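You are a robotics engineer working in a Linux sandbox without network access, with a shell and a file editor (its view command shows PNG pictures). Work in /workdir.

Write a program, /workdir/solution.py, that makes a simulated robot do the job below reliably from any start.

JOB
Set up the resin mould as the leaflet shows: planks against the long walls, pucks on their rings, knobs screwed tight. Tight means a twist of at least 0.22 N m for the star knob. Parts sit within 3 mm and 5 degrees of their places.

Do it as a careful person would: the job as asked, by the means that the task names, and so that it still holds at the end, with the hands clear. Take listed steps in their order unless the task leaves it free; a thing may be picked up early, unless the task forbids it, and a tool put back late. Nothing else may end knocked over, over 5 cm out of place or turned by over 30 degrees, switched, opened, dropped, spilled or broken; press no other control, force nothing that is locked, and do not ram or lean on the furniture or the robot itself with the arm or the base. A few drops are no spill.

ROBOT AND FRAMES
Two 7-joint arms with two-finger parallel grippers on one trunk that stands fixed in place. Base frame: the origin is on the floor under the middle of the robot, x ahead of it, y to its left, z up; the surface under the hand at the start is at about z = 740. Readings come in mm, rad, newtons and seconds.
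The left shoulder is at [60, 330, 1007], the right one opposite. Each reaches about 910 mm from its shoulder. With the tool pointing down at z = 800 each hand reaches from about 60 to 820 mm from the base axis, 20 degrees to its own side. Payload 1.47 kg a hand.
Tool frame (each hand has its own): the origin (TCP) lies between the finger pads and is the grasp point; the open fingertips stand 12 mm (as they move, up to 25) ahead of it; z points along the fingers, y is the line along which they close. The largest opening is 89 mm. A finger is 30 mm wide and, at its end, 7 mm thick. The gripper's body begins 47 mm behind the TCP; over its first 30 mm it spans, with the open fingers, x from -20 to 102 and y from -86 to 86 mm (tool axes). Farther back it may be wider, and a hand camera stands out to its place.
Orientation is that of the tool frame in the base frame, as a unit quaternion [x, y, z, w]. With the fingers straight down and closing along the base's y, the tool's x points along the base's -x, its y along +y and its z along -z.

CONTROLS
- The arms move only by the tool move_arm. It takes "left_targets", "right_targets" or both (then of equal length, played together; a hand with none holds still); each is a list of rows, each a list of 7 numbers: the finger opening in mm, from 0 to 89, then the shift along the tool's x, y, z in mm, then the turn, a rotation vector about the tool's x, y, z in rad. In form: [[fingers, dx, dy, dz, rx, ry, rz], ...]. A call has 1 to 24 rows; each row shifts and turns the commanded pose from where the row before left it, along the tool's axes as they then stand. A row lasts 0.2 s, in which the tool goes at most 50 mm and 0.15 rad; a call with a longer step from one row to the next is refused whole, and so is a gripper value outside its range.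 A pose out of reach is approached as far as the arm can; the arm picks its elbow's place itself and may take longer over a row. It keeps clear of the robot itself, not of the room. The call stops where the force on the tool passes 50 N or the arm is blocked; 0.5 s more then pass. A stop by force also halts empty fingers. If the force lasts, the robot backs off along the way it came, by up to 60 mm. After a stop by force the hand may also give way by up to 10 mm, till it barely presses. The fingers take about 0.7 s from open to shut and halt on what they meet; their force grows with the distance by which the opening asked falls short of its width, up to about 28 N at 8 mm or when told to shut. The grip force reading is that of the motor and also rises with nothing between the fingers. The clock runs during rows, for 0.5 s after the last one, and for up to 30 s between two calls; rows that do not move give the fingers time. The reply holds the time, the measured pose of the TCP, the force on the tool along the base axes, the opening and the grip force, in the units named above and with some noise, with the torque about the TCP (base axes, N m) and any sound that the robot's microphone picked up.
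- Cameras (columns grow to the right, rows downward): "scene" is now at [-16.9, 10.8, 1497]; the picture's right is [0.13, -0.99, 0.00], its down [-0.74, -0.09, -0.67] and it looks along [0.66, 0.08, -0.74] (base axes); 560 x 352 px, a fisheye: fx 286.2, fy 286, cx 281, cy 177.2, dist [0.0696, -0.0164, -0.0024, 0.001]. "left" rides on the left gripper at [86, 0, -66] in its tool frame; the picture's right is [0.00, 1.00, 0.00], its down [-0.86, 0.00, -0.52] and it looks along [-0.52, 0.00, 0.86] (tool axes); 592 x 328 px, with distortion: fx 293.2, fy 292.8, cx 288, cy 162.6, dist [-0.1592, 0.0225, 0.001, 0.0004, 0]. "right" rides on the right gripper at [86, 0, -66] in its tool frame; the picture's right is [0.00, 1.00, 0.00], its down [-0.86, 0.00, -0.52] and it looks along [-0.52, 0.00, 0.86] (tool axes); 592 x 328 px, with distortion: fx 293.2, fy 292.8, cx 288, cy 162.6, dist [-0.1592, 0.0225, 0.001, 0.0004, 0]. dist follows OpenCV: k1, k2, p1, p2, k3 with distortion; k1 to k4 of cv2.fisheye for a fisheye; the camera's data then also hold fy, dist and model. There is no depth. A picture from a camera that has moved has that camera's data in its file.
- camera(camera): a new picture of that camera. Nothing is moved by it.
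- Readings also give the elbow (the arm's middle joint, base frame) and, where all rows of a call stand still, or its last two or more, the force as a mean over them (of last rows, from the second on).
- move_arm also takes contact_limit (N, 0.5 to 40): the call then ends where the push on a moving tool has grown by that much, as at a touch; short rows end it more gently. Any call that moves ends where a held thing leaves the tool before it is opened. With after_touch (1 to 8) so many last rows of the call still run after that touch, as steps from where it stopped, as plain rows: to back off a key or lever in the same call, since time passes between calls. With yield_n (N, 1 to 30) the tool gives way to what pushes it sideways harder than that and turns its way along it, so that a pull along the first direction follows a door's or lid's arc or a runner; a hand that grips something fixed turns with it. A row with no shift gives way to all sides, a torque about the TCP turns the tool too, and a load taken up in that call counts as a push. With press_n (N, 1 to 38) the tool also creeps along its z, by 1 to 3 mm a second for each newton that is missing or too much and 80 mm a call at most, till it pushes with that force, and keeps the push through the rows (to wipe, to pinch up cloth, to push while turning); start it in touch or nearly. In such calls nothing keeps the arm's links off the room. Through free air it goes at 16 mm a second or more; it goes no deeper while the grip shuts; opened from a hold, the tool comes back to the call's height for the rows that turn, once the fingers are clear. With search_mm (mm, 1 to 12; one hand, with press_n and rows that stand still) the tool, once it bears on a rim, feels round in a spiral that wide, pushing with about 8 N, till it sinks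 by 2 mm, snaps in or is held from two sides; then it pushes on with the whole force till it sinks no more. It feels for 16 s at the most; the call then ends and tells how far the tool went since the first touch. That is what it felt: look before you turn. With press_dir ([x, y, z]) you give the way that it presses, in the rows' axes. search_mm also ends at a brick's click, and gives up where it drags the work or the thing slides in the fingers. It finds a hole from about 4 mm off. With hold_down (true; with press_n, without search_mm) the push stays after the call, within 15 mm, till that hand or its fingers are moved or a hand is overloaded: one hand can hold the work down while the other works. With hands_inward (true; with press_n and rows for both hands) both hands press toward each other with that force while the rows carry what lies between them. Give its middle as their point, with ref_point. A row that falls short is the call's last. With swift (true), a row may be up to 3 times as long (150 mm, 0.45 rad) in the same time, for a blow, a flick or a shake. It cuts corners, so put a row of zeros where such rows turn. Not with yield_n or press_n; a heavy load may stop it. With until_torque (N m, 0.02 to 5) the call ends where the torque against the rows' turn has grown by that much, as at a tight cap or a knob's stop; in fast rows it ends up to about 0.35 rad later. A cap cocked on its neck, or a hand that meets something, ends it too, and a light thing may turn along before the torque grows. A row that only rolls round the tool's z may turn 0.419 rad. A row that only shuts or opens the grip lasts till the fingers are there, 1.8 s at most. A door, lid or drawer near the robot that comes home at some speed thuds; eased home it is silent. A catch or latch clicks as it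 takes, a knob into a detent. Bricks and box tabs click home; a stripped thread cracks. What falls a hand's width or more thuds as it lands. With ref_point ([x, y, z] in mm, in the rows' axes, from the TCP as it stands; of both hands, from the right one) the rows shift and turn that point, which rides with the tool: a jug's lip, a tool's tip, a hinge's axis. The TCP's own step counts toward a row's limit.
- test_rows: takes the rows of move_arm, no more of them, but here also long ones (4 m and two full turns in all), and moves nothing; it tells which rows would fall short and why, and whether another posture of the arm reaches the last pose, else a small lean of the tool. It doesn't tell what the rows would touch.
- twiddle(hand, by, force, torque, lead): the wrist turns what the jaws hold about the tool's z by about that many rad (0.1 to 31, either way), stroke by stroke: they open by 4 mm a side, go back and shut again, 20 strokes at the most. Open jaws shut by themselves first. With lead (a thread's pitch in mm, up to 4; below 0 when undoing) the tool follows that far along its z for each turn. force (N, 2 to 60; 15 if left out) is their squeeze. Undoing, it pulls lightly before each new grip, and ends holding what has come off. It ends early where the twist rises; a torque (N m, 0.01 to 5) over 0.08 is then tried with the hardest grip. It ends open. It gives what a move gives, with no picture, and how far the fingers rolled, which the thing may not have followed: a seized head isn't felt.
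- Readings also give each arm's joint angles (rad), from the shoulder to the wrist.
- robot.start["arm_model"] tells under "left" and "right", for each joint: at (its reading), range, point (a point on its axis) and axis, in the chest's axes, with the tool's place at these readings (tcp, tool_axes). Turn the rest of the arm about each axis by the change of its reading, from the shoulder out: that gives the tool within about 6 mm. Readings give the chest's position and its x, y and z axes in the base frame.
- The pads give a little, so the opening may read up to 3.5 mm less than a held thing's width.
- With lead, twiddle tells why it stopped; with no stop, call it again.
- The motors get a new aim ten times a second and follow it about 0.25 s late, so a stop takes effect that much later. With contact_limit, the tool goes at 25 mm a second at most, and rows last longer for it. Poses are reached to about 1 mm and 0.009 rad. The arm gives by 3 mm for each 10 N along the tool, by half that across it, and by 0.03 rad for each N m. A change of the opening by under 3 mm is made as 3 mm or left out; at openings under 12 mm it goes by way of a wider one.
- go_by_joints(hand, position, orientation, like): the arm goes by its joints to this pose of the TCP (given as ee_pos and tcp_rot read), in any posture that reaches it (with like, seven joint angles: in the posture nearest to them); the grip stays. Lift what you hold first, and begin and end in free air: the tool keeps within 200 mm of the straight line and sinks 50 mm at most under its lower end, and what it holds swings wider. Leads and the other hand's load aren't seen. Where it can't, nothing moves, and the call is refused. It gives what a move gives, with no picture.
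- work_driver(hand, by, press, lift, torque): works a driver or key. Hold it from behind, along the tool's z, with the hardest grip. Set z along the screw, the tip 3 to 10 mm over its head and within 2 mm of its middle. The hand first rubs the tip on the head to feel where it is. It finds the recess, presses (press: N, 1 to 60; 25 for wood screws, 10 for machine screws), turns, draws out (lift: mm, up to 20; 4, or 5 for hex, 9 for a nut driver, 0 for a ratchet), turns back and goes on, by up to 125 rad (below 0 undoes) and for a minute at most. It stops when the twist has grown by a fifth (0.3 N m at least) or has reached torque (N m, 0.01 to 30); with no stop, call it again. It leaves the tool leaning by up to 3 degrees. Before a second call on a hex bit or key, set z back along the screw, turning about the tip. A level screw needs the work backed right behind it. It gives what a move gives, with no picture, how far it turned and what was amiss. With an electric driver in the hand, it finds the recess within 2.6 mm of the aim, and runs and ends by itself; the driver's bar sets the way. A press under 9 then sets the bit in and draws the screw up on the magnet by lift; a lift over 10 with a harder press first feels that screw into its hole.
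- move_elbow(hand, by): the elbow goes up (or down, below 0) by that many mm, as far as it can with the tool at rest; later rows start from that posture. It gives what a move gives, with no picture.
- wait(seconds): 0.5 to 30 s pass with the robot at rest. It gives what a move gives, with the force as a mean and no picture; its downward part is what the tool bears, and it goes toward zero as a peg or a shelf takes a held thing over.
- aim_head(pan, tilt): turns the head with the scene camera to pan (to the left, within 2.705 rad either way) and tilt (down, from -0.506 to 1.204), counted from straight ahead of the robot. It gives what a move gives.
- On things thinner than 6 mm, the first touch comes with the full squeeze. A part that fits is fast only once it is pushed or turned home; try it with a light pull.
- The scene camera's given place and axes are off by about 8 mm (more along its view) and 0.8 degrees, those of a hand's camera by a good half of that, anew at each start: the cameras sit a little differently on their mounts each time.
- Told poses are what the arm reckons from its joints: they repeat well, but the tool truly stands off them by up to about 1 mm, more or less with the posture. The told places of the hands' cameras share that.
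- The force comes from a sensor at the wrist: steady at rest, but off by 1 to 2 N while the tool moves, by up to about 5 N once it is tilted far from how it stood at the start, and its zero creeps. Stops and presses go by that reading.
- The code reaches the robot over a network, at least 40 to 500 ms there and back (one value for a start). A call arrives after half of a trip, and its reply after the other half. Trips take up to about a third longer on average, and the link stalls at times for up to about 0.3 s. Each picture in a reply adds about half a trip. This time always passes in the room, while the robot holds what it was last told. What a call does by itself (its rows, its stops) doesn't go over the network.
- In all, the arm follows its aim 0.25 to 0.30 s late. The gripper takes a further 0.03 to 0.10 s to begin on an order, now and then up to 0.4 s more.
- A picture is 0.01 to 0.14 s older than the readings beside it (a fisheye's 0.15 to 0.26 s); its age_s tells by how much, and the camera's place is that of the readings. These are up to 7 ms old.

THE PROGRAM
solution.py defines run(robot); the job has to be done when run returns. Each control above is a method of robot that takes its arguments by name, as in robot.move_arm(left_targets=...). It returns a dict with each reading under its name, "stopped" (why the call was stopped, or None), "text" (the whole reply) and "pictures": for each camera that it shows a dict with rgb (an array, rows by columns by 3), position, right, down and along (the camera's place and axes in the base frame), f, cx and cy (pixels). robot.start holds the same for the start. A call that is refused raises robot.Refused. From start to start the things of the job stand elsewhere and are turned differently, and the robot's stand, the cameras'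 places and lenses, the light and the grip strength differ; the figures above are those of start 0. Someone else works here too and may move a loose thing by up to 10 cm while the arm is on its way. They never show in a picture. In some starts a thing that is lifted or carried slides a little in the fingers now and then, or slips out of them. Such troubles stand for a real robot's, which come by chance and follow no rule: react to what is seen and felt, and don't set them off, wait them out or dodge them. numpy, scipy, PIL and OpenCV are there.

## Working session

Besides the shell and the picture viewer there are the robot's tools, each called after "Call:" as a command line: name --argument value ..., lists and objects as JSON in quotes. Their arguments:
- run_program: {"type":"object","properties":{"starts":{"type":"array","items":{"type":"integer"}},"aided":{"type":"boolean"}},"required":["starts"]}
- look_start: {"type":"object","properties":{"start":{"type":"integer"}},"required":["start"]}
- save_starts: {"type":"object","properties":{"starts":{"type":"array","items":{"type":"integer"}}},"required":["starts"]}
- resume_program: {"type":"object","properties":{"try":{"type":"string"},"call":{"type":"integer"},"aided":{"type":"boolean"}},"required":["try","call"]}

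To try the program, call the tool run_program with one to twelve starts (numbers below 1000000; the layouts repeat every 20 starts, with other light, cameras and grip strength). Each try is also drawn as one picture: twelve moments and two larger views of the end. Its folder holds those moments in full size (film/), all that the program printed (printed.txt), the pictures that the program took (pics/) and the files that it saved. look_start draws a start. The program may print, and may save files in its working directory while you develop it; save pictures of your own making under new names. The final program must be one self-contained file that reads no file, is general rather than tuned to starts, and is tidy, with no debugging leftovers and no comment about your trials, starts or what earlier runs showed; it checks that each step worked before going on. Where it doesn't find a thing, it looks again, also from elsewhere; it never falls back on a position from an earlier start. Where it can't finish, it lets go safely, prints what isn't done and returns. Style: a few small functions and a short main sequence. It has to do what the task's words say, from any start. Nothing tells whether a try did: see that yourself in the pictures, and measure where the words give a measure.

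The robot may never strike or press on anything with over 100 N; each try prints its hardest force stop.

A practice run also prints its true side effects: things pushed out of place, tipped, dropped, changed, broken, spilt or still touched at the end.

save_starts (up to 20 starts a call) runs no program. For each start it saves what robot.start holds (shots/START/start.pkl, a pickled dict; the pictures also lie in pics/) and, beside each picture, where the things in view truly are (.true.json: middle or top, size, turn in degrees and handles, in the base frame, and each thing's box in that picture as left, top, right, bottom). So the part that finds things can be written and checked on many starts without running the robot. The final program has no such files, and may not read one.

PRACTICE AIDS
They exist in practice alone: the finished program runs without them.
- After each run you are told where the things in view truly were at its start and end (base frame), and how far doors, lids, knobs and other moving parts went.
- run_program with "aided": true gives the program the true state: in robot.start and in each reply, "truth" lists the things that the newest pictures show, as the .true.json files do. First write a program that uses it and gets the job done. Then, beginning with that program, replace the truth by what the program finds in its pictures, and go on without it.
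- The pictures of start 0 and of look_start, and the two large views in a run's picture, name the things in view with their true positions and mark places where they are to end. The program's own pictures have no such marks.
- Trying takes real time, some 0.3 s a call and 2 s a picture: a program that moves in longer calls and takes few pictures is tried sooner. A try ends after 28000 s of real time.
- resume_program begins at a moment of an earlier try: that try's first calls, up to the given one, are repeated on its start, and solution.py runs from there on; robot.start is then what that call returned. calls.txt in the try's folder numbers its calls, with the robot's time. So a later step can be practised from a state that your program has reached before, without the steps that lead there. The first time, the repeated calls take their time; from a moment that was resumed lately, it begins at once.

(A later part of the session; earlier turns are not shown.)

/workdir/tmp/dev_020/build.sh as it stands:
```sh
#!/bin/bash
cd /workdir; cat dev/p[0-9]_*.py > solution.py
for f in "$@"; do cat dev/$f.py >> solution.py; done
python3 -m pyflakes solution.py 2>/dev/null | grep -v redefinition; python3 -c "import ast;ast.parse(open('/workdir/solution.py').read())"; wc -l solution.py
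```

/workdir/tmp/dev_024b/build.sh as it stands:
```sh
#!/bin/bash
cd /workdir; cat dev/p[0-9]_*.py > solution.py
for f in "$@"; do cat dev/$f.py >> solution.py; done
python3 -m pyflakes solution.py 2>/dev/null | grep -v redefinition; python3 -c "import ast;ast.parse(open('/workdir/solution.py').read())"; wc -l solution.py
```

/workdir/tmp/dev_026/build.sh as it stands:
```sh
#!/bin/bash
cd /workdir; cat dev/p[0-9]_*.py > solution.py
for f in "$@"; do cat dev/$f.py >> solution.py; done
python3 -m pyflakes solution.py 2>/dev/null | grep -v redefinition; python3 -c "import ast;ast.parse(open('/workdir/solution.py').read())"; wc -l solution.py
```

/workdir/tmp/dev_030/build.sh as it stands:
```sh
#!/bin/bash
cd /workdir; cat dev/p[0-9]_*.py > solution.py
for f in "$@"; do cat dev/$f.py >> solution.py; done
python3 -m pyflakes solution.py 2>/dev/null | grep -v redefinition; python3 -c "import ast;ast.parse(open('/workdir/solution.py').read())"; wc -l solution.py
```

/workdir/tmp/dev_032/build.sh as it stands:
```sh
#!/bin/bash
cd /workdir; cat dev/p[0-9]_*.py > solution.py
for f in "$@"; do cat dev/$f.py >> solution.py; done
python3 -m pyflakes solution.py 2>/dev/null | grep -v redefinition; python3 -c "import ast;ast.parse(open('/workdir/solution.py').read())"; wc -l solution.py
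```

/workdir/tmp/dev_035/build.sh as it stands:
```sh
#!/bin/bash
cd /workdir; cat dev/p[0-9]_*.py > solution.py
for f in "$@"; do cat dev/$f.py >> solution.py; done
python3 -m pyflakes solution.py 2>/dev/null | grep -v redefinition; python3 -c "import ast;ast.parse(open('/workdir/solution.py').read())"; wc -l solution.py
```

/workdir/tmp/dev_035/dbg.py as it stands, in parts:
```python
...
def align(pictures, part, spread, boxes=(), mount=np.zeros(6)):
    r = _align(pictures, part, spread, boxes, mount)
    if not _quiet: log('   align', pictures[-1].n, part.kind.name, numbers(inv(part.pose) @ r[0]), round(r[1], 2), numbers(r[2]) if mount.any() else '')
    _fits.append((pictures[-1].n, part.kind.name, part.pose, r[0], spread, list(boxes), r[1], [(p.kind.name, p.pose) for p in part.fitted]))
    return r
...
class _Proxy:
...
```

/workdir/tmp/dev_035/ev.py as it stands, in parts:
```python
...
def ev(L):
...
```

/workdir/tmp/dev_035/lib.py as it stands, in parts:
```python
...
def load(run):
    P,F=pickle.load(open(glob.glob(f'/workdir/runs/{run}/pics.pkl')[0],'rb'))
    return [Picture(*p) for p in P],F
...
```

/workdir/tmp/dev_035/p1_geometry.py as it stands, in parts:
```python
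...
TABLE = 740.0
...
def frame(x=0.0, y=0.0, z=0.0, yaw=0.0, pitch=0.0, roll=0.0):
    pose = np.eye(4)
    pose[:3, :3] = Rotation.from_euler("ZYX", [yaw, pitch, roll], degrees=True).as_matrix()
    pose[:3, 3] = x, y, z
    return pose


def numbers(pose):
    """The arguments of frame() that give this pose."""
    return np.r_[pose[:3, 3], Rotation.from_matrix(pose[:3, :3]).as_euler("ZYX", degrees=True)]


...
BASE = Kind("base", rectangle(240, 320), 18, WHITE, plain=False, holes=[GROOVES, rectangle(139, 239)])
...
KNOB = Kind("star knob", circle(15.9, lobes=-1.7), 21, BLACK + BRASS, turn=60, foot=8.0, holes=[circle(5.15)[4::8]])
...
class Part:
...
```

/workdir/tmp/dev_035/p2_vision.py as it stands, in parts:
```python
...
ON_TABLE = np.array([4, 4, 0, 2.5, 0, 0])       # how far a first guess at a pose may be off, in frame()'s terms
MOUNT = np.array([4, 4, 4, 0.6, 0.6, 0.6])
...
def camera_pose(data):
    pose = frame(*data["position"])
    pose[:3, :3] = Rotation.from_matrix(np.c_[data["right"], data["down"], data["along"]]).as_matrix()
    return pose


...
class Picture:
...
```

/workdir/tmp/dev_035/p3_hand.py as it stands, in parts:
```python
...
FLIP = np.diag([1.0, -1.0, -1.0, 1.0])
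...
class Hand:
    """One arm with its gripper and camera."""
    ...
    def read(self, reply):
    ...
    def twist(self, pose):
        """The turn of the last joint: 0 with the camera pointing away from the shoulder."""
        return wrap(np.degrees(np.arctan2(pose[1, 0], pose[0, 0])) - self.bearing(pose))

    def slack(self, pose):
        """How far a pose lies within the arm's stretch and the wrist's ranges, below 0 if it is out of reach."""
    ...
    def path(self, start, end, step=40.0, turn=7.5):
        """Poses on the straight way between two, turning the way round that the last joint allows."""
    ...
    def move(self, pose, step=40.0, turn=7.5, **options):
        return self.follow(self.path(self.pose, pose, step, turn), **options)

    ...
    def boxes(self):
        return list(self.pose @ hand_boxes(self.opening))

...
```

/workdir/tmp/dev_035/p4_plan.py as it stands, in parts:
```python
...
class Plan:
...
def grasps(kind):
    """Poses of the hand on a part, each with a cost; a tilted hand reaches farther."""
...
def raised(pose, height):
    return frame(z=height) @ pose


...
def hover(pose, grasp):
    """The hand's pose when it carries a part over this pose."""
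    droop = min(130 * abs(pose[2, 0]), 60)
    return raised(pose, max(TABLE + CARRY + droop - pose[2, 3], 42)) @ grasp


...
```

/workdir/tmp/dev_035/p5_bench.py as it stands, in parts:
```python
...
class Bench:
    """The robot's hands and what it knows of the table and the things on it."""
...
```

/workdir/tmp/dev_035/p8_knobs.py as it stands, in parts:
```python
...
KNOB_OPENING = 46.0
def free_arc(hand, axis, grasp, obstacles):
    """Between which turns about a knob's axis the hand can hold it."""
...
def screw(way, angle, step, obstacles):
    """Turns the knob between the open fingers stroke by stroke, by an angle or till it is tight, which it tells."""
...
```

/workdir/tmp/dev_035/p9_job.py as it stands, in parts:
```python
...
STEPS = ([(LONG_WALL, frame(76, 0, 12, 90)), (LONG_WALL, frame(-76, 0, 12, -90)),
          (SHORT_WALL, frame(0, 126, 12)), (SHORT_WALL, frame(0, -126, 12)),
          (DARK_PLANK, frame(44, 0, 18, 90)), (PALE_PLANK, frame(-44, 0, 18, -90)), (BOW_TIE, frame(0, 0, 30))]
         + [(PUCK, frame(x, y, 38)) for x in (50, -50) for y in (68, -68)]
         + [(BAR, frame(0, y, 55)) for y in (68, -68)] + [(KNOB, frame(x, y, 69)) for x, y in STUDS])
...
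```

View /workdir/runs/035_start313/film.png

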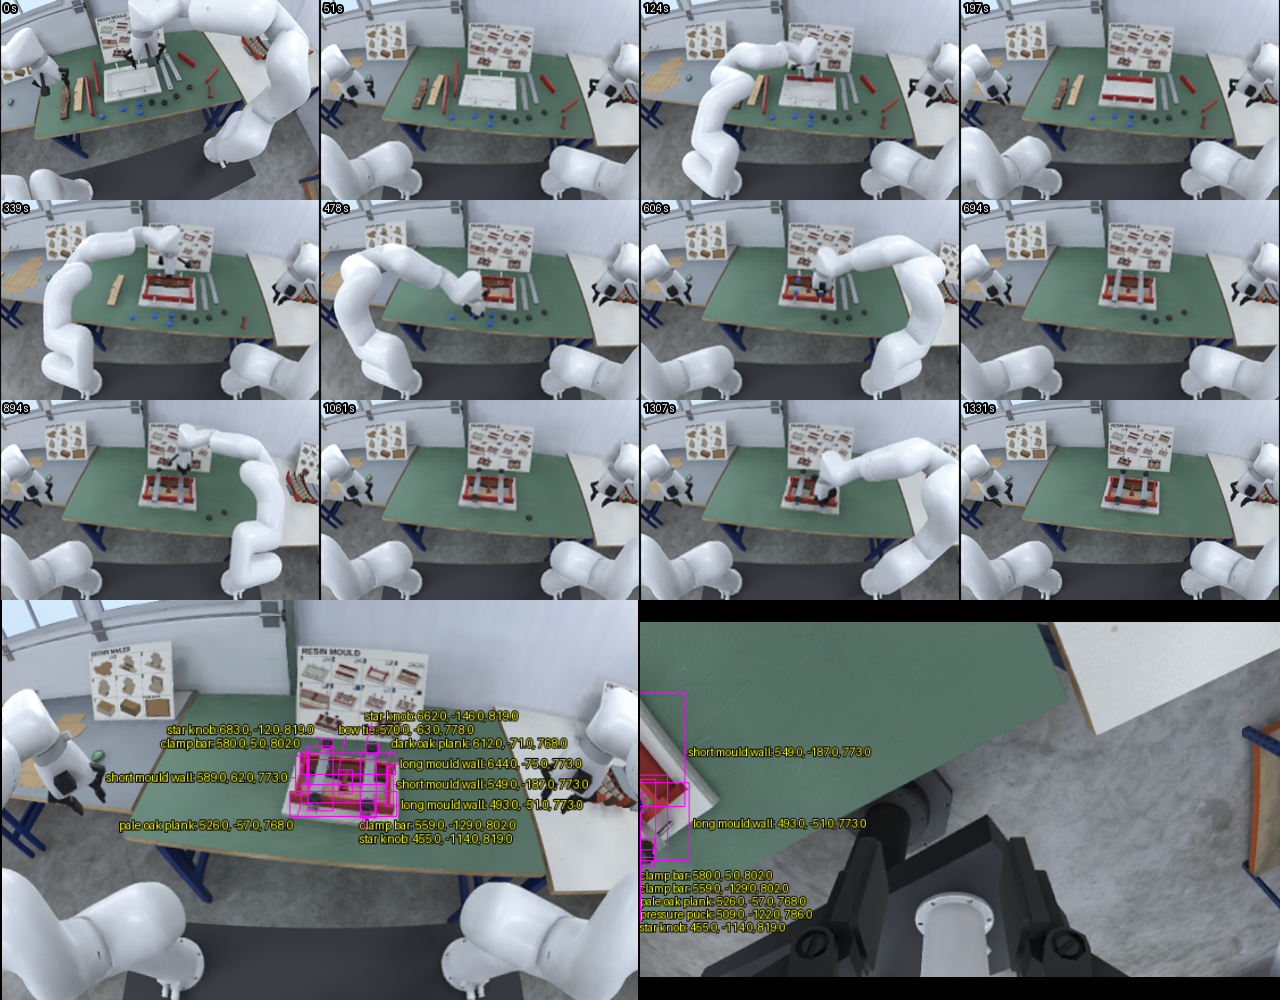

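```bash
cd /workdir; cat > tmp/ev035.py <<'EOF'
import re,sys,numpy as np
sys.path.insert(0,'dev')
from ev import ev,N
E={
312:"long [566,-150,773] 83; short [505,-16,773] -6; clamp [483,-208,802] -7; long [414,-132,773] -96; short [476,-266,773] -7; clamp [497,-72,802] -7; pale [446,-136,768] -96; dark [534,-146,768] 84; bow [490,-141,778] 83; pressure [531,-214,786]; pressure [447,-68,786]; pressure [545,-79,786]; pressure [432,-201,786]; star [393,-61,819]; star [587,-220,819]; star [378,-197,819]",
313:"long [644,-75,773]; short [589,62,773]; clamp [580,5,802]; long [493,-51,773]; short [549,-187,773]; clamp [559,-129,802]; pale [526,-57,768]; dark [612,-71,768]; bow [570,-63,778]; pressure [509,-122,786]; pressure [608,-137,786]; pressure [629,-4,786]; pressure [530,12,786]; star [662,-146,819]; star [683,-12,819]; star [455,-114,819]",
314:"long [464,17,773]; short [554,134,773]; clamp [533,-58,802]; long [616,1,773]; short [527,-117,773]; clamp [548,78,802]; pale [497,14,768]; dark [584,4,768]; bow [541,9,778]; pressure [483,-53,786]; pressure [497,82,786]; pressure [597,72,786]; star [652,65,819]; star [443,88,819]; star [637,-70,819]; star [428,-47,819]",
315:"long [763,0,773]; short [673,-117,773]; clamp [695,76,802]; long [611,16,773]; short [701,134,773]; clamp [680,-58,802]; pale [643,13,768]; dark [730,4,768]; bow [687,9,778]; pressure [744,70,786]; pressure [643,81,786]; pressure [629,-54,786]; star [590,87,819]; star [798,65,819]; star [575,-48,819]; star [784,-70,819]",
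316:"long [562,-87,773]; short [624,-221,773]; clamp [631,-162,802]; long [713,-104,773]; short [652,30,773]; clamp [646,-29,802]; pale [594,-90,768]; dark [681,-100,768]; bow [639,-94,778]; pressure [596,-23,786]; pressure [695,-34,786]; pressure [679,-168,786]; pressure [581,-157,786]; star [541,-16,819]; star [526,-151,819]; star [734,-175,819]",
317:"long [666,-101,773]; short [577,-219,773]; clamp [583,-160,802]; long [514,-85,773]; short [604,32,773]; clamp [598,-25,802]; pale [547,-88,768]; dark [634,-97,768]; bow [592,-92,778]; pressure [533,-155,786]; pressure [647,-31,786]; pressure [548,-20,786]; star [479,-150,819]; star [493,-14,819]; star [702,-37,819]; star [687,-172,819]",
318:"long [565,0,773]; short [501,134,773]; clamp [483,-59,802]; long [413,16,773]; short [477,-117,773]; clamp [496,77,802]; pale [445,13,768]; dark [533,5,768]; bow [489,8,778]; pressure [432,-55,786]; pressure [531,-65,786]; pressure [546,72,786]; pressure [446,81,786]; star [600,65,819]; star [586,-70,819]; star [391,86,819]",
319:"long [668,-153,773]; short [580,-270,773]; clamp [600,-76,802]; long [516,-137,773]; short [605,-19,773]; clamp [585,-211,802]; pale [548,-141,768]; dark [636,-150,768]; bow [592,-145,778]; pressure [635,-217,786]; pressure [649,-82,786]; pressure [549,-72,786]; pressure [534,-207,786]; star [494,-66,819]; star [703,-88,819]; star [481,-202,819]",
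320:"long [565,-2,773]; short [502,132,773]; clamp [497,75,802]; long [413,14,773]; short [477,-119,773]; clamp [482,-60,802]; pale [445,11,768]; dark [533,2,768]; bow [490,6,778]; pressure [431,-56,786]; pressure [532,-66,786]; pressure [546,69,786]; pressure [446,80,786]; star [600,63,819]; star [586,-72,819]; star [392,85,819]",
321:"long [713,-55,773]; short [623,-172,773]; clamp [630,-113,802]; long [561,-38,773]; short [651,79,773]; clamp [645,22,802]; pale [593,-42,768]; dark [681,-52,768]; bow [638,-46,778]; pressure [580,-108,786]; pressure [679,-119,786]; star [540,33,819]; star [525,-102,819]; star [734,-125,819]; star [748,10,819]"}
for s,t in E.items():
    L=[dict(name=m[0]+(' wall' if m[0] in('long','short') else ' x'),centre=np.array(eval(m[1]),float),tilt=0) for m in re.findall(r'(\w+) (\[[^\]]*\])',t)]
    print(s,ev(L))
EOF
python3 tmp/ev035.py; ls runs/035_start313/pics | grep scene | grep png | tr '\n' ' '
```

```text
312 n=16 base 490,-141,-6.5 clamp(0,68):[-1.0,1.2,0.0] press(50,68):[-2.5,-0.3,-0.5] press(-50,-68):[-1.0,1.7,-0.5]
313 n=16 base 569,-63,-9.0 
314 n=16 base 540,9,-6.2 clamp(0,68):[0.3,1.6,0.0]
315 n=16 base 687,8,-6.1 press(-50,68):[-1.4,-0.5,-0.5]
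316 n=16 base 638,-95,-6.5 bow(0,0):[1.1,1.6,0.0]
317 n=16 base 590,-93,-6.1 bow(0,0):[1.6,1.4,0.0]
318 n=16 base 489,8,-5.7 
319 n=16 base 592,-145,-5.8 clamp(0,68):[1.0,1.2,0.0] press(-50,-68):[-1.5,0.2,-0.5]
320 n=16 base 489,6,-5.9 
321 n=15 base 637,-46,-6.3 
000_scene.png 010_scene.png 065_scene.png 067_scene.png 102_scene.png 139_scene.png 172_scene.png 204_scene.png 243_scene.png 286_scene.png 315_scene.png 339_scene.png 364_scene.png 388_scene.png 412_scene.png 444_scene.png 473_scene.png 573_scene.png 638_scene.png 703_scene.png 857_scene.png 
```

```bash
cd /workdir; cat > tmp/m.py <<'EOF'
import glob,cv2,numpy as np
fs=sorted(glob.glob('runs/035_start313/pics/*_scene.png'))[1:]
T=[]
for f in fs:
    im=cv2.imread(f)[80:230,220:400]; im=cv2.resize(im,None,fx=1.6,fy=1.6,interpolation=cv2.INTER_CUBIC)
    cv2.putText(im,f.split('/')[-1][:3],(3,14),0,0.5,(0,255,255),1); T.append(im)
while len(T)%5: T.append(T[0]*0)
cv2.imwrite('tmp/a.png',np.vstack([np.hstack(T[i:i+5]) for i in range(0,len(T),5)]))
T=[]
for d in sorted(glob.glob('runs/035_*')):
    f=sorted(glob.glob(d+'/pics/*_scene.png'))[-1]
    im=cv2.imread(f).astype(int); red=(im[...,2]>1.8*im[...,1])&(im[...,2]>70); red[:, :180]=0; red[:,420:]=0; red[260:]=0; red[:100]=0
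    y,x=np.median(np.argwhere(red),0).astype(int)
    c=cv2.resize(im[y-50:y+42,x-64:x+64].astype(np.uint8),None,fx=3,fy=3,interpolation=cv2.INTER_CUBIC)
    cv2.putText(c,d[-3:],(3,14),0,0.5,(0,255,255),1); T.append(c)
while len(T)%4: T.append(T[0]*0)
cv2.imwrite('tmp/b.png',np.vstack([np.hstack(T[i:i+4]) for i in range(0,len(T),4)]))
EOF
python3 tmp/m.py
```

```text
(no output)
```

View /workdir/tmp/a.png

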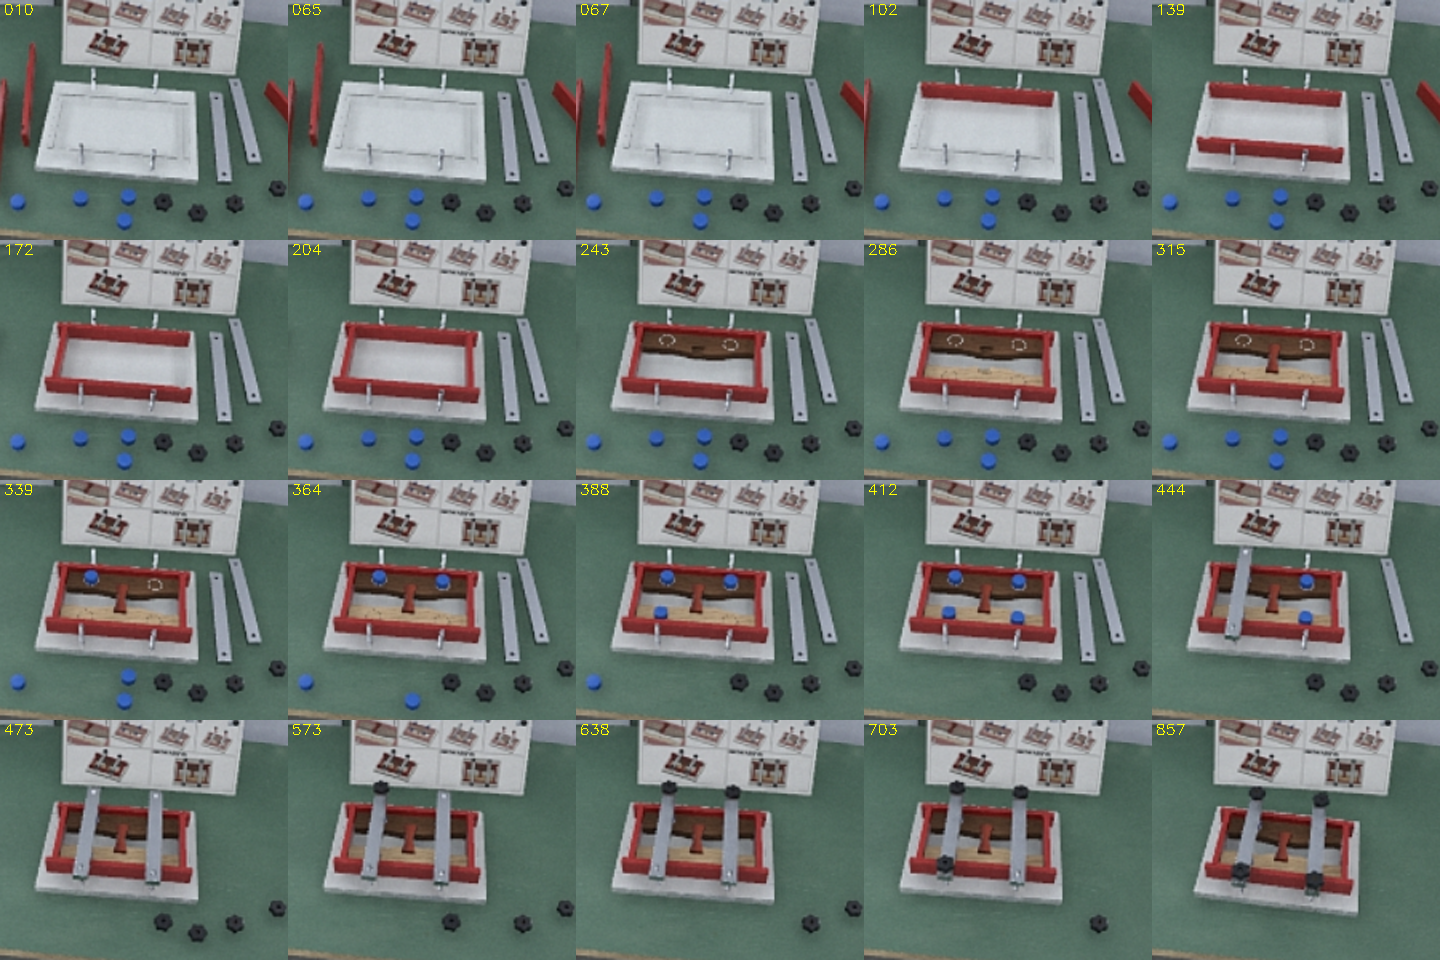

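View /workdir/tmp/b.png

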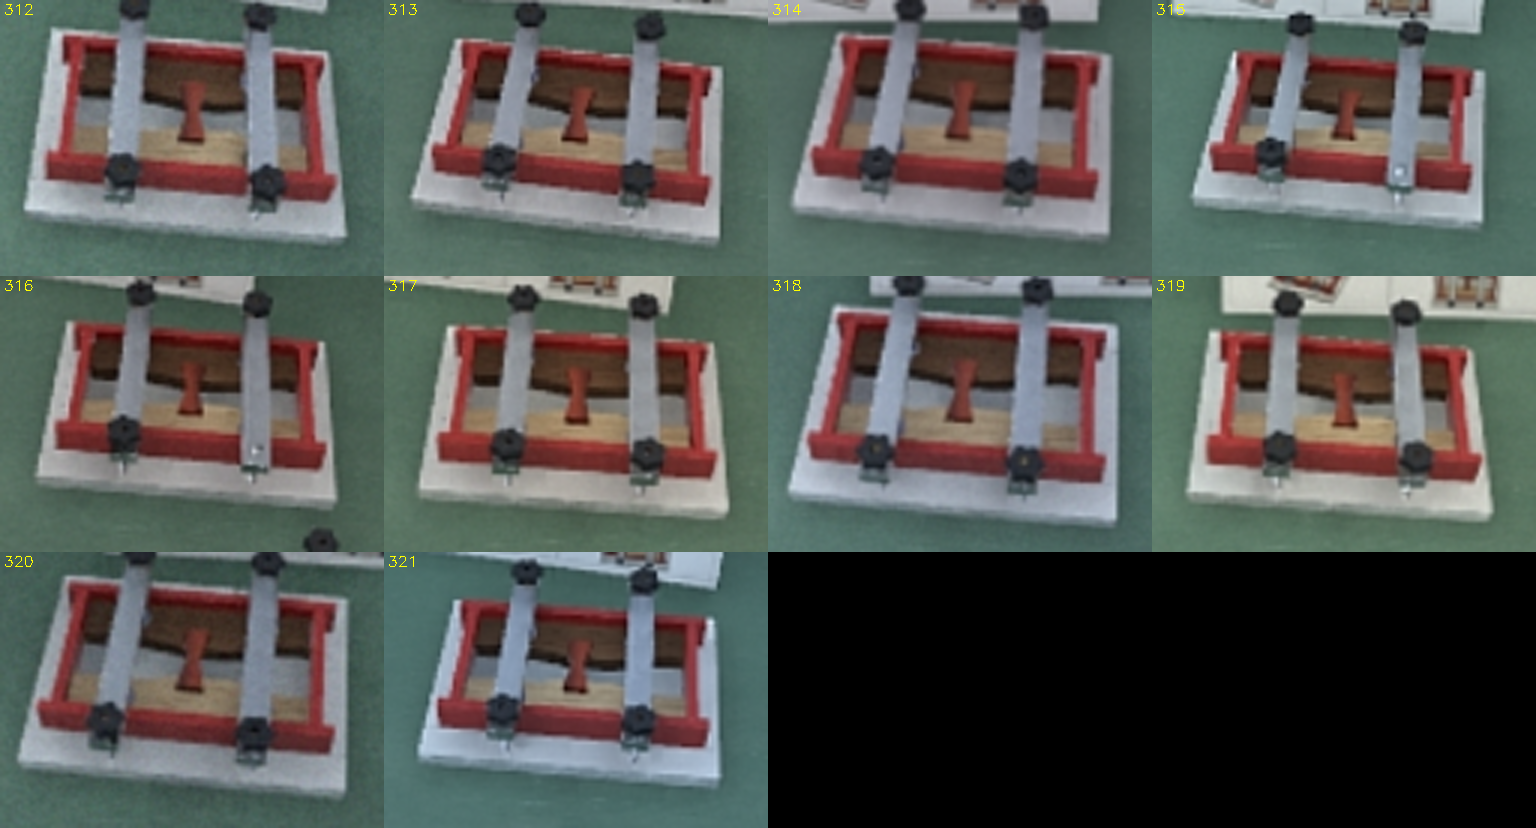

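```bash
cd /workdir; ls runs/035_start315/pics | grep scene.png | sort -n | tail -3;  ls runs/035_start316/pics | grep scene.png | sort -n | tail -3; ls runs/035_start313/pics | grep png | sort -n | awk -F_ '$1>=703' | tr '\n' ' '; sed -n '655,803p' runs/035_start313/calls.txt | awk '{printf "%s:%s:%s ", $1,$2,substr($4,1,4)}'; cat tmp/cases.py
```

```text
850_scene.png
915_scene.png
1097_scene.png
661_scene.png
728_scene.png
1019_scene.png
703_scene.png 706_right.png 709_right.png 717_right.png 763_right.png 766_right.png 769_right.png 772_right.png 799_right.png 821_right.png 836_right.png 857_scene.png 655:1066.9:wait 656:1067.0:came 657:1068.0:move 658:1069.1:wait 659:1069.2:came 660:1073.8:move 661:1074.8:move 662:1076.7:move 663:1078.2:move 664:1079.8:move 665:1084.0:move 666:1085.0:wait 667:1085.1:came 668:1087.1:move 669:1089.0:move 670:1090.0:move 671:1090.9:move 672:1092.1:move 673:1093.9:move 674:1095.1:move 675:1098.5:move 676:1099.9:move 677:1102.7:move 678:1103.8:move 679:1106.8:move 680:1107.8:move 681:1110.6:move 682:1112.1:move 683:1115.0:move 684:1116.2:move 685:1119.0:move 686:1120.2:move 687:1123.1:move 688:1124.1:move 689:1126.9:move 690:1128.1:move 691:1131.1:move 692:1132.0:move 693:1134.9:move 694:1136.4:move 695:1139.5:move 696:1140.5:move 697:1143.2:move 698:1144.2:move 699:1147.2:move 700:1148.2:move 701:1150.9:move 702:1152.1:move 703:1155.1:move 704:1156.1:move 705:1157.3:move 706:1158.8:move 707:1159.7:move 708:1160.7:move 709:1161.7:move 710:1162.9:move 711:1163.9:wait 712:1164.0:came 713:1166.4:move 714:1167.5:wait 715:1167.6:came 716:1169.4:move 717:1170.5:wait 718:1170.5:came 719:1174.5:move 720:1175.5:wait 721:1175.6:came 722:1178.1:move 723:1179.0:move 724:1180.4:move 725:1181.6:move 726:1186.9:move 727:1192.3:move 728:1195.6:move 729:1196.4:move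 730:1197.2:move 731:1197.9:move 732:1198.7:move 733:1199.5:move 734:1200.3:move 735:1201.0:move 736:1201.8:move 737:1202.6:move 738:1203.4:move 739:1204.2:move 740:1205.0:move 741:1205.9:move 742:1208.0:move 743:1209.8:move 744:1210.6:move 745:1213.7:move 746:1214.8:wait 747:1214.9:came 748:1218.2:move 749:1219.4:move 750:1220.5:move 751:1221.7:move 752:1227.1:move 753:1231.1:move 754:1232.1:move 755:1234.0:move 756:1235.5:move 757:1240.6:move 758:1241.4:move 759:1242.2:move 760:1243.0:move 761:1243.7:move 762:1244.5:move 763:1245.3:move 764:1246.3:move 765:1247.5:move 766:1250.0:move 767:1251.1:wait 768:1251.2:came 769:1254.1:move 770:1255.0:move 771:1256.8:move 772:1257.9:move 773:1265.7:move 774:1273.1:move 775:1279.3:move 776:1280.5:move 777:1281.2:move 778:1282.0:move 779:1283.0:move 780:1284.2:move 781:1287.0:move 782:1288.0:wait 783:1288.1:came 784:1291.5:move 785:1292.3:move 786:1294.1:move 787:1295.1:move 788:1301.7:move 789:1307.4:move 790:1315.2:move 791:1316.3:move 792:1317.1:move 793:1317.9:move 794:1318.8:move 795:1320.0:move 796:1321.6:wait 797:1322.4:move 798:1324.0:wait 799:1324.8:move 800:1328.3:move 801:1329.8:go_b 802:1330.8:wait 803:1330.9:came exec(open('dev/lib.py').read())
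import re
def bench_of(run,step):
    S=pickle.load(open(f'runs/{run}/states.pkl','rb'))
    n,table,base,shift,hands,loose,placed=S[step]
    b=Bench(FakeRobot(0)); b.table=table; b.base=Part(BASE,base); b.head_shift=shift
    b.loose,b.base.fitted=[[Part(BYNAME[k],p) for k,p in l if k in BYNAME] for l in (loose,placed)]
    return b
def crop(p,pt,r=45,s=3):
    u=p.project(np.array([pt],float))[0]
    M=np.array([[s,0,s*(r-u[0])],[0,s,s*(r-u[1])]],float)
    return cv2.warpAffine(p.data['rgb'],M,(2*r*s,2*r*s),flags=cv2.INTER_CUBIC)
```

```bash
cd /workdir; cat > tmp/m.py <<'EOF'
import glob,cv2,numpy as np
T=[]
for n in (763,766,769,772,799,821,836):
    im=cv2.imread(f'runs/035_start313/pics/{n}_right.png'); cv2.putText(im,str(n),(3,14),0,0.5,(0,255,255),1); T.append(im)
for s,n in ((315,1097),(316,1019)):
    im=cv2.imread(f'runs/035_start{s}/pics/{n}_scene.png')[70:234,150:446]; im=cv2.resize(im,(592,328),interpolation=cv2.INTER_CUBIC); cv2.putText(im,str(s),(3,14),0,0.5,(0,255,255),1); T.append(im)
cv2.imwrite('tmp/a.png',np.vstack([np.hstack(T[i:i+3]) for i in range(0,len(T),3)]))
EOF
python3 tmp/m.py; cat dev/lib.py; cat runs/035_start313/pics/772_right.json | cut -c1-600
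```

```text
import pickle,glob,time,sys
for f in sorted(glob.glob('/workdir/dev/p[0-9]_*.py')): exec(compile(open(f).read(),f,'exec'))
np.set_printoptions(suppress=True,precision=2,linewidth=200)
def draw(pic,parts,scale=2,boxes=(),col=(255,0,255)):
    im=cv2.resize(pic.data['rgb'],None,fx=scale,fy=scale,interpolation=cv2.INTER_CUBIC)
    for p in parts:
        P,_=visible_edges(pic,p,boxes)
        if len(P):
            for u in (pic.project(apply(p.pose,P))+.5)*scale-.5: im[int(round(u[1])),int(round(u[0]))]=col
    return im
def save(ims,cols=2,name='a'):
    ims=list(ims)
    h=max(i.shape[0] for i in ims); w=max(i.shape[1] for i in ims)
    ims=[np.pad(i,((0,h-i.shape[0]),(0,w-i.shape[1]),(0,0))) for i in ims]
    while len(ims)%cols: ims.append(ims[0]*0)
    cv2.imwrite(f'/workdir/tmp/{name}.png',np.vstack([np.hstack(ims[i:i+cols]) for i in range(0,len(ims),cols)])[...,::-1])
BYNAME={k.name:k for k in list(globals().values()) +list(HOLDS) if isinstance(k,Kind)}
def known_of(s):
    table,k=pickle.load(open(f'/workdir/tmp/known{s}.pkl','rb'))
    return table,[Part(BYNAME[n],p) for n,p in k]
class FakeRobot:
    def __init__(s,n=0): s.start=pickle.load(open(f'/workdir/shots/{n}/start.pkl','rb'))
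def load(run):
    P,F=pickle.load(open(glob.glob(f'/workdir/runs/{run}/pics.pkl')[0],'rb'))
    return [Picture(*p) for p in P],F
def show(run,ns,scale=1.5,cols=2,crop=None,before=False):
    P,F=load(run); ims=[]
    for n in ns:
        im=cv2.resize(P[n].data['rgb'],None,fx=scale,fy=scale,interpolation=cv2.INTER_CUBIC)
        for f in F:
            if f[0]==n:
                for pose,col in ([(f[2],(0,255,255))] if before else [])+[(f[3],(255,0,255) if BYNAME[f[1]] is BASE else (255,255,0))]:
                    p=Part(BYNAME[f[1]],pose,fitted=[Part(BYNAME[a],b) for a,b in (f[7] if len(f)>7 else [])]); Q,_=visible_edges(P[n],p,f[5])
                    if len(Q):
                        for u in (P[n].project(apply(p.pose,Q))+.5)*scale-.5: cv2.circle(im,(int(round(u[0])),int(round(u[1]))),0 if scale<2 else 1,col,-1)
        if crop: im=im[:,int(crop[0]*scale):int(crop[1]*scale)]
        ims.append(im)
    save(ims,cols)
{"position": [744.3, 41.4, 977.2], "right": [0.5533, -0.833, 0.0], "down": [-0.8175, -0.5429, 0.1922], "along": [-0.1601, -0.1063, -0.9814], "f": 293.2, "cx": 288.0, "cy": 162.6, "fy": 292.8, "dist": [-0.1592, 0.0225, 0.001, 0.0004, 0], "model": "radial", "age_s": 0.113}
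```

View /workdir/tmp/a.png

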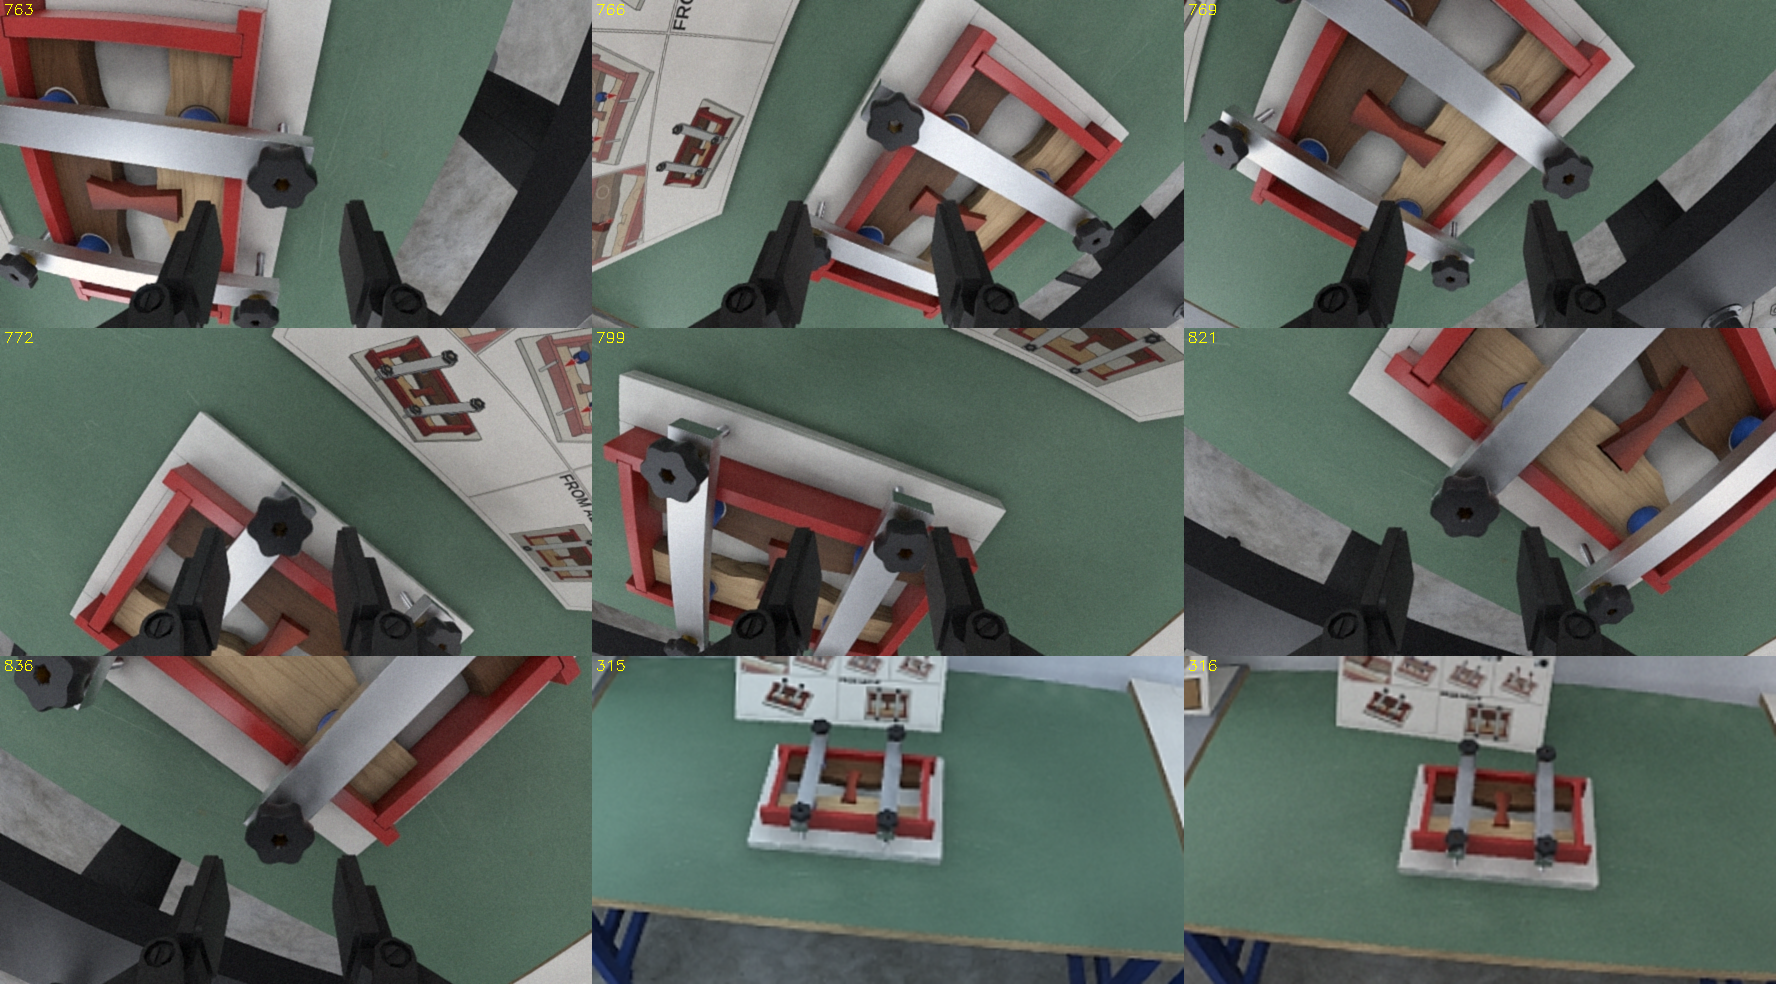

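```bash
cd /workdir; cat > tmp/m2.py <<'EOF'
exec(open('dev/lib.py').read())
import json
def pic(run,n,cam):
    d=json.load(open(f'runs/{run}/pics/{n:03d}_{cam}.json')); d['rgb']=cv2.imread(f'runs/{run}/pics/{n:03d}_{cam}.png')[...,::-1].copy()
    cp=camera_pose(d); 
    tool_from_cam=np.eye(4); tool_from_cam[:3,:3]=Rotation.from_matrix(np.c_[[0,1,0],[-.86,0,-.52],[-.52,0,.86]]).as_matrix(); tool_from_cam[:3,3]=86,0,-66
    return Picture(d,cp,cp@inv(tool_from_cam)@FLIP,46)
if __name__=='__main__':
  ims=[]
  for n in (717,763,766,769,772,799,821,836):
    p=pic('035_start313',n,'right'); best=None
    for x,y,a in (591,-43,-6),(580,-53,-7.5),(569,-63,-9):
        b=Part(BASE,frame(x,y,TABLE,a),fitted=[Part(k,q) for k,q in STEPS[:13]])
        for s in (2,.5): b.pose,b.score,_=align([p],b,ON_TABLE*s,b.boxes(),MOUNT*0.2)
        if best is None or b.score>best.score: best=b
    print(n,numbers(best.pose)[[0,1,3]],round(best.score,2),numbers(p.hand))
EOF
python3 tmp/m2.py
```

```text
717 [587.4  -39.14  -5.3 ] 0.51 [ 477.23 -103.54  882.4    34.09   -9.97   -0.18]
763 [591.93 -42.39  -5.38] 0.59 [ 478.28 -100.98  881.66  -85.79   -0.02   -0.18]
766 [593.94 -42.18  -5.37] 0.52 [ 692.   -102.98  920.68  -65.13   -0.14    0.09]
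769 [575.66 -41.12  -6.97] 0.43 [548.26 -83.06 920.76 -56.82  -0.16   0.03]
772 [590.25 -42.3   -5.33] 0.55 [695.89   9.25 885.69  33.59 -20.08   0.  ]
799 [569.22 -60.79  -8.28] 0.58 [ 687.12 -121.94  881.79   13.6    -0.21    0.1 ]
821 [569.12 -53.78  -8.35] 0.53 [476.93  20.32 882.49  31.74  -0.27   0.  ]
836 [567.97 -58.35  -8.57] 0.54 [ 456.4  -114.84  882.84   31.77    0.09    0.  ]
```

```bash
cd /workdir; cat dev/dbg.py; cat dev/xtight.py; cp solution.py tmp/solution_035.py
```

```text
# ---- development logging
import pickle, traceback
np.set_printoptions(suppress=True, precision=1, linewidth=200, floatmode='maxprec')
_log = open('log.txt', 'w'); _truth = []; _seen = []; _pics = []; _fits = []; _B = []; _calls = [0]
def log(*a):
    _log.write(' '.join(str(x) for x in a) + '\n'); _log.flush()
def _rel(p):
    return numbers(inv(_B[0].base.pose) @ p) if _B and _B[0].base else numbers(p)
_binit = Bench.__init__
def _bi(self, robot): _binit(self, robot); _B[:] = [self]
Bench.__init__ = _bi
_follow = Hand.follow
def _f(self, poses, **o):
    r = _follow(self, poses, **o); a, b = _rel(poses[-1]), _rel(self.pose); e = b - a; e[3] = wrap(e[3])
    log(' ', _calls[0], self.side[0], len(poses), a, 'err', e, 'F', self.force, 'T', (self.torque * 100).round(), 'w', self.opening, (r or '')[:25], self.joints if not o and norm(e[:3]) > 4 else '')
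    return r
Hand.follow = _f
_pinit = Picture.__init__
def _pi(self, data, pose, hand=None, opening=0.0):
    _pinit(self, data, pose, hand, opening); self.n = len(_pics); _pics.append([data, pose, hand, opening])
Picture.__init__ = _pi
_align = align
def align(pictures, part, spread, boxes=(), mount=np.zeros(6)):
    r = _align(pictures, part, spread, boxes, mount)
    if not _quiet: log('   align', pictures[-1].n, part.kind.name, numbers(inv(part.pose) @ r[0]), round(r[1], 2), numbers(r[2]) if mount.any() else '')
    _fits.append((pictures[-1].n, part.kind.name, part.pose, r[0], spread, list(boxes), r[1], [(p.kind.name, p.pose) for p in part.fitted]))
    return r
_choose = choose_way
def choose_way(bench, part, goals):
    w = _choose(bench, part, goals)
    log('  way', w.hand.side, 'cost %.1f' % w.cost, 'grasp', numbers(w.grasp), 'goal', _rel(w.goal), 'slack %.0f %.0f' % (w.hand.slack(w.start @ w.grasp), w.hand.slack(w.goal @ w.grasp)), w.opening, w.final)
    return w
_step = do_step
def do_step(bench, kind, place, *a):
    log('STEP', len(bench.base.fitted) + 1, kind.name, numbers(place)[:2], 'call', _calls[0], 'base', numbers(bench.base.pose)[[0, 1, 3]])
    _save(bench, len(bench.base.fitted) + 1)
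    return _step(bench, kind, place, *a)
_tighten = tighten
def _save(bench, key):
    _states[key] = (_calls[0], bench.table, bench.base.pose, bench.head_shift, [(h.given_mount, h.mount, h.grip, h.shoulder) for h in bench.hands],
        [(p.kind.name, p.pose) for p in bench.loose], [(p.kind.name, p.pose) for p in bench.base.fitted])
def tighten(bench, knob):
    n = max(list(_states) + [17]) + 1
    log('STEP', n, 'tighten', numbers(knob.pose)[[0, 1, 3]], 'call', _calls[0], 'base', numbers(bench.base.pose)[[0, 1, 3]]); _save(bench, n)
    return _tighten(bench, knob)
_tinit = Trouble.__init__
def _ti(self, *a): _tinit(self, *a); log('TROUBLE', a[0]); print(len(_B[0].base.fitted) + 1 if _B and _B[0].base else 0, a[0])
Trouble.__init__ = _ti
_refine = refine
def refine(pictures, part, boxes, aslant=False):
    global _quiet
    _quiet = True; r = _refine(pictures, part, boxes, aslant); _quiet = False
    log('   refine', pictures[-1].n, r.kind.name, _rel(r.pose)[:6 if aslant else 4], "moved", numbers(inv(part.pose) @ r.pose)[[0, 1, 3]], round(r.score, 2)); return r
_sits = sits
def sits(bench, picture, part, place):
    r = _sits(bench, picture, part, place); log('check', part.kind.name, numbers(inv(bench.base.pose @ place) @ part.pose), round(_fits[-1][6], 2)); return r
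_stroke = stroke
def stroke(hand, axis, angle, step):
    r = _stroke(hand, axis, angle, step); log('turned', round(r[0]), 'of', round(angle), r[1]); return r
_track = Bench.track_base
def _tb(self, picture, *a):
    global _quiet
    before = self.base.pose; _quiet = True; n = len(_fits); r = _track(self, picture, *a); _quiet = False
    log('   base', picture.n, numbers(inv(before) @ self.base.pose)[[0, 1, 3]], round(_fits[n][6], 2), round(max(f[6] for f in _fits[n:]), 2), r); del _fits[n + 1:]; return r
Bench.track_base = _tb
for _n in ('drag', 'stand_up', 'roll_upright', 'put_aside', 'recover', 'search', 'right_wall'):
    def _w(*a, _f=globals()[_n], _n=_n):
        log('DO', _n); return _f(*a)
    globals()[_n] = _w
_quiet = False
EXPERIMENT = None; _states = {}; _RESUME = None
def _restore(self, robot):
    n, table, base, shift, hands, loose, placed = _RESUME
    by = {k.name: k for k in list(HOLDS) + [LEAFLET]}
    self.phantoms = []; self.misses = 0; self.scene = None; self.robot, self.table, self.base, self.head_shift = robot, table, Part(BASE, base), shift
    self.loose, self.base.fitted = [[Part(by[k], p) for k, p in l] for l in (loose, placed)]
    self.hands = []; r = robot.wait(seconds=0.5); _calls[0] = n + 1
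    for side, (a, b, c, d) in zip(('left', 'right'), hands):
        h = Hand.__new__(Hand); h.robot, h.side, h.sign, h.given_mount, h.mount, h.grip, h.shoulder = robot, side, 1 if side == 'left' else -1, a, b, c, d
        h.way = None; h.read(r); self.hands.append(h)
    _B[:] = [self]; del STEPS[:len(placed)]
class _Proxy:
    def __init__(s, r): s._r = r; s.start = r.start; s.Refused = r.Refused; s.last = r.start
    def __getattr__(s, k):
        f = getattr(s._r, k)
        def g(**kw):
            _calls[0] += 1
            try: r = f(**kw)
            except s.Refused as e: log('TROUBLE refused', k, e); print('refused', e); raise
            if 'time_s' in r: s.last = r
            if 'sound' in r or 'heard' in r.get('text', ''): log('   SOUND', r.get('sound'), [l for l in r['text'].split('\n') if 'sound' in l or 'heard' in l])
            if k == 'camera' and r.get('truth') and _B and _B[0].base:
                _truth.append((len(_pics), r['truth']))
                for t in r['truth']:
                    if kw['camera'] == 'scene' and not any(u['name'] == t['name'] and norm(np.subtract(u['centre'], t['centre'])) < 4 and abs(u['tilt'] - t['tilt']) < 4 for u in _seen):
                        if _seen and len(_truth) > 1 and not any(u['name'] == t['name'] for u in _seen) + 0: pass
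                        log('TRUE', t['name'], t['centre'], t['yaw'], 'tilt', t['tilt'], 'rel', _rel(frame(*t['centre']))[:3].round()) if len(_truth) > 13 else 0
                        _seen.append(t)
            return r
        return g
_run = run
def run(robot):
    p = _Proxy(robot)
    if _RESUME: Bench.__init__ = _restore; Bench.get_ready = lambda s: None
    try:
        _run(p)
        if EXPERIMENT: EXPERIMENT(_B[0])
    except Exception as e:
        log(traceback.format_exc()); print('EXC', repr(e))
    finally:
        print('calls', _calls[0], 'time', p.last.get('time_s'))
        pickle.dump((_pics, _fits), open('pics.pkl', 'wb')); pickle.dump(_states, open('states.pkl', 'wb')); pickle.dump(_truth, open('truth.pkl', 'wb'))


def EXPERIMENT(bench):
    """Re-grips each knob and logs twist against angle."""
    global stroke
    def stroke(hand, axis, angle, step):
        zero = twist_on(hand, axis); hand.set_fingers(0); out = []; total = 0
        for _ in range(25):
            total += swing(hand, axis, hand.pose, -1.2, 2)[0]; out.append((round(float(-total), 1), round(float(twist_on(hand, axis) - zero), 2)))
            if out[-1][1] > 0.3: break
        hand.set_fingers(KNOB_OPENING); log('RETEST', out); return -total, True
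    for knob in [p for p in bench.base.fitted if p.kind is KNOB]:
        _tighten(bench, knob)
    free_hands(bench); bench.overview()
```

```bash
cd /workdir; cat > dev/x313.py <<'EOF'


def run(robot):
    p = _Proxy(robot); b = Bench.__new__(Bench); b.robot = p; b.loose = []; b.phantoms = []; b.hands = []; _B[:] = [b]
    b.base = Part(BASE, frame(591, -43, TABLE, -6), fitted=[Part(k, q) for k, q in STEPS])
    r = p.wait(seconds=0.5)
    for side in ('left', 'right'):
        h = Hand.__new__(Hand); h.robot, h.side, h.sign = p, side, 1 if side == 'left' else -1
        h.shoulder = np.array([60, 330 * h.sign, 1007.]); h.grip = KNOB_OPENING; h.way = None; h.read(r); b.hands.append(h)
    hand, knob = b.hands[1], b.base.fitted[13]
    T = p.camera(camera='right').get('truth', [])
    log([(t['name'], t['centre'], t['yaw']) for t in T if 'knob' in t['name']], hand.joints, numbers(hand.pose), r['right_elbow'])
    grasp = list(grasps(KNOB))[2][1]
    way = Plan(0, hand, knob, grasp, 46, None, raised(hand.pose, -42) @ inv(grasp)); log(numbers(way.goal))
    way.goal = frame(*numbers(way.goal)[:4]); log(numbers(b.base.pose @ knob.pose))
    f = Hand.follow
    def g(self, poses, **o):
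        s = f(self, poses, **o); log('      joints', (self.joints * 100).round(), 'slack', round(self.slack(self.pose)), 'twist', round(self.twist(self.pose)), p.last['right_elbow'], p.last['text'][:0], [l for l in p.last['text'].split('\n') if ':' not in l[:25]]); return s
    Hand.follow = g
    obstacles = b.obstacles(but=knob)
    hand.move(way.goal @ way.grasp, step=5, contact_limit=4)
    log([free_arc(hand, way.goal, gr, obstacles) for _, gr in grasps(KNOB)])
    screw(way, 240, 2.5, obstacles)
    hand.move(hover(way.goal, way.grasp), step=20)
    T = p.camera(camera='right').get('truth', [])
    log([(t['name'], t['centre'], t['yaw']) for t in T if 'knob' in t['name']])
EOF
dev/build.sh dbg x313
```

```text
1686 solution.py
```

Call:
resume_program --try "035_start313" --call 721 --aided true

```text
start 313: the program ran to its end; ended at 1212 s after 26 calls; force stops 0; side effects: none; picture: runs/036_start313/film.png
truly, at the start (base frame, mm): long mould wall middle [694.0, 158.0, 761.0], turned 2.0 degrees; short mould wall middle [643.0, -421.0, 761.0], turned 22.0 degrees; clamp bar middle [575.0, -255.0, 747.0], turned -5.0 degrees; long mould wall middle [571.0, 211.0, 761.0], turned 3.0 degrees; short mould wall middle [473.0, -524.0, 761.0], turned -59.0 degrees; clamp bar middle [622.0, -318.0, 747.0], turned 180.0 degrees; pale oak plank middle [604.0, 279.0, 750.0], turned -6.0 degrees; dark oak plank middle [583.0, 366.0, 750.0], turned 177.0 degrees; bow tie middle [367.0, -456.0, 748.0], turned 61.0 degrees; pressure puck middle [410.0, 155.0, 748.0], turned -54.0 degrees; pressure puck middle [422.0, -54.0, 748.0], turned -74.0 degrees; pressure puck middle [419.0, 36.0, 748.0], turned -141.0 degrees; pressure puck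 middle [370.0, -45.0, 748.0], turned 0.0 degrees; star knob middle [407.0, -119.0, 750.0], turned -76.0 degrees; star knob middle [383.0, -181.0, 750.0], turned -65.0 degrees; star knob middle [402.0, -256.0, 750.0], turned -95.0 degrees
truly, at the end (base frame, mm): long mould wall middle [666.0, -51.0, 773.0], turned 84.0 degrees; short mould wall middle [603.0, 82.0, 773.0], turned -6.0 degrees; clamp bar middle [597.0, 24.0, 802.0], turned -5.0 degrees; long mould wall middle [514.0, -36.0, 773.0], turned -96.0 degrees; short mould wall middle [577.0, -169.0, 773.0], turned -6.0 degrees; clamp bar middle [584.0, -110.0, 802.0], turned 174.0 degrees; pale oak plank middle [546.0, -40.0, 768.0], turned -96.0 degrees; dark oak plank middle [634.0, -49.0, 768.0], turned 84.0 degrees; bow tie middle [591.0, -44.0, 778.0], turned 84.0 degrees; pressure puck middle [534.0, -106.0, 786.0], turned -109.0 degrees; pressure puck middle [633.0, -116.0, 786.0], turned -88.0 degrees; pressure puck middle [646.0, 18.0, 786.0], turned -106.0 degrees; pressure puck middle [547.0, 29.0, 786.0], turned 50.0 degrees; star knob middle [688.0, -122.0, 819.0], turned 74.0 degrees; star knob middle [701.0, 14.0, 819.0], turned 1.0 degrees; star knob middle [479.0, -101.0, 820.0], turned -146.0 degrees
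```

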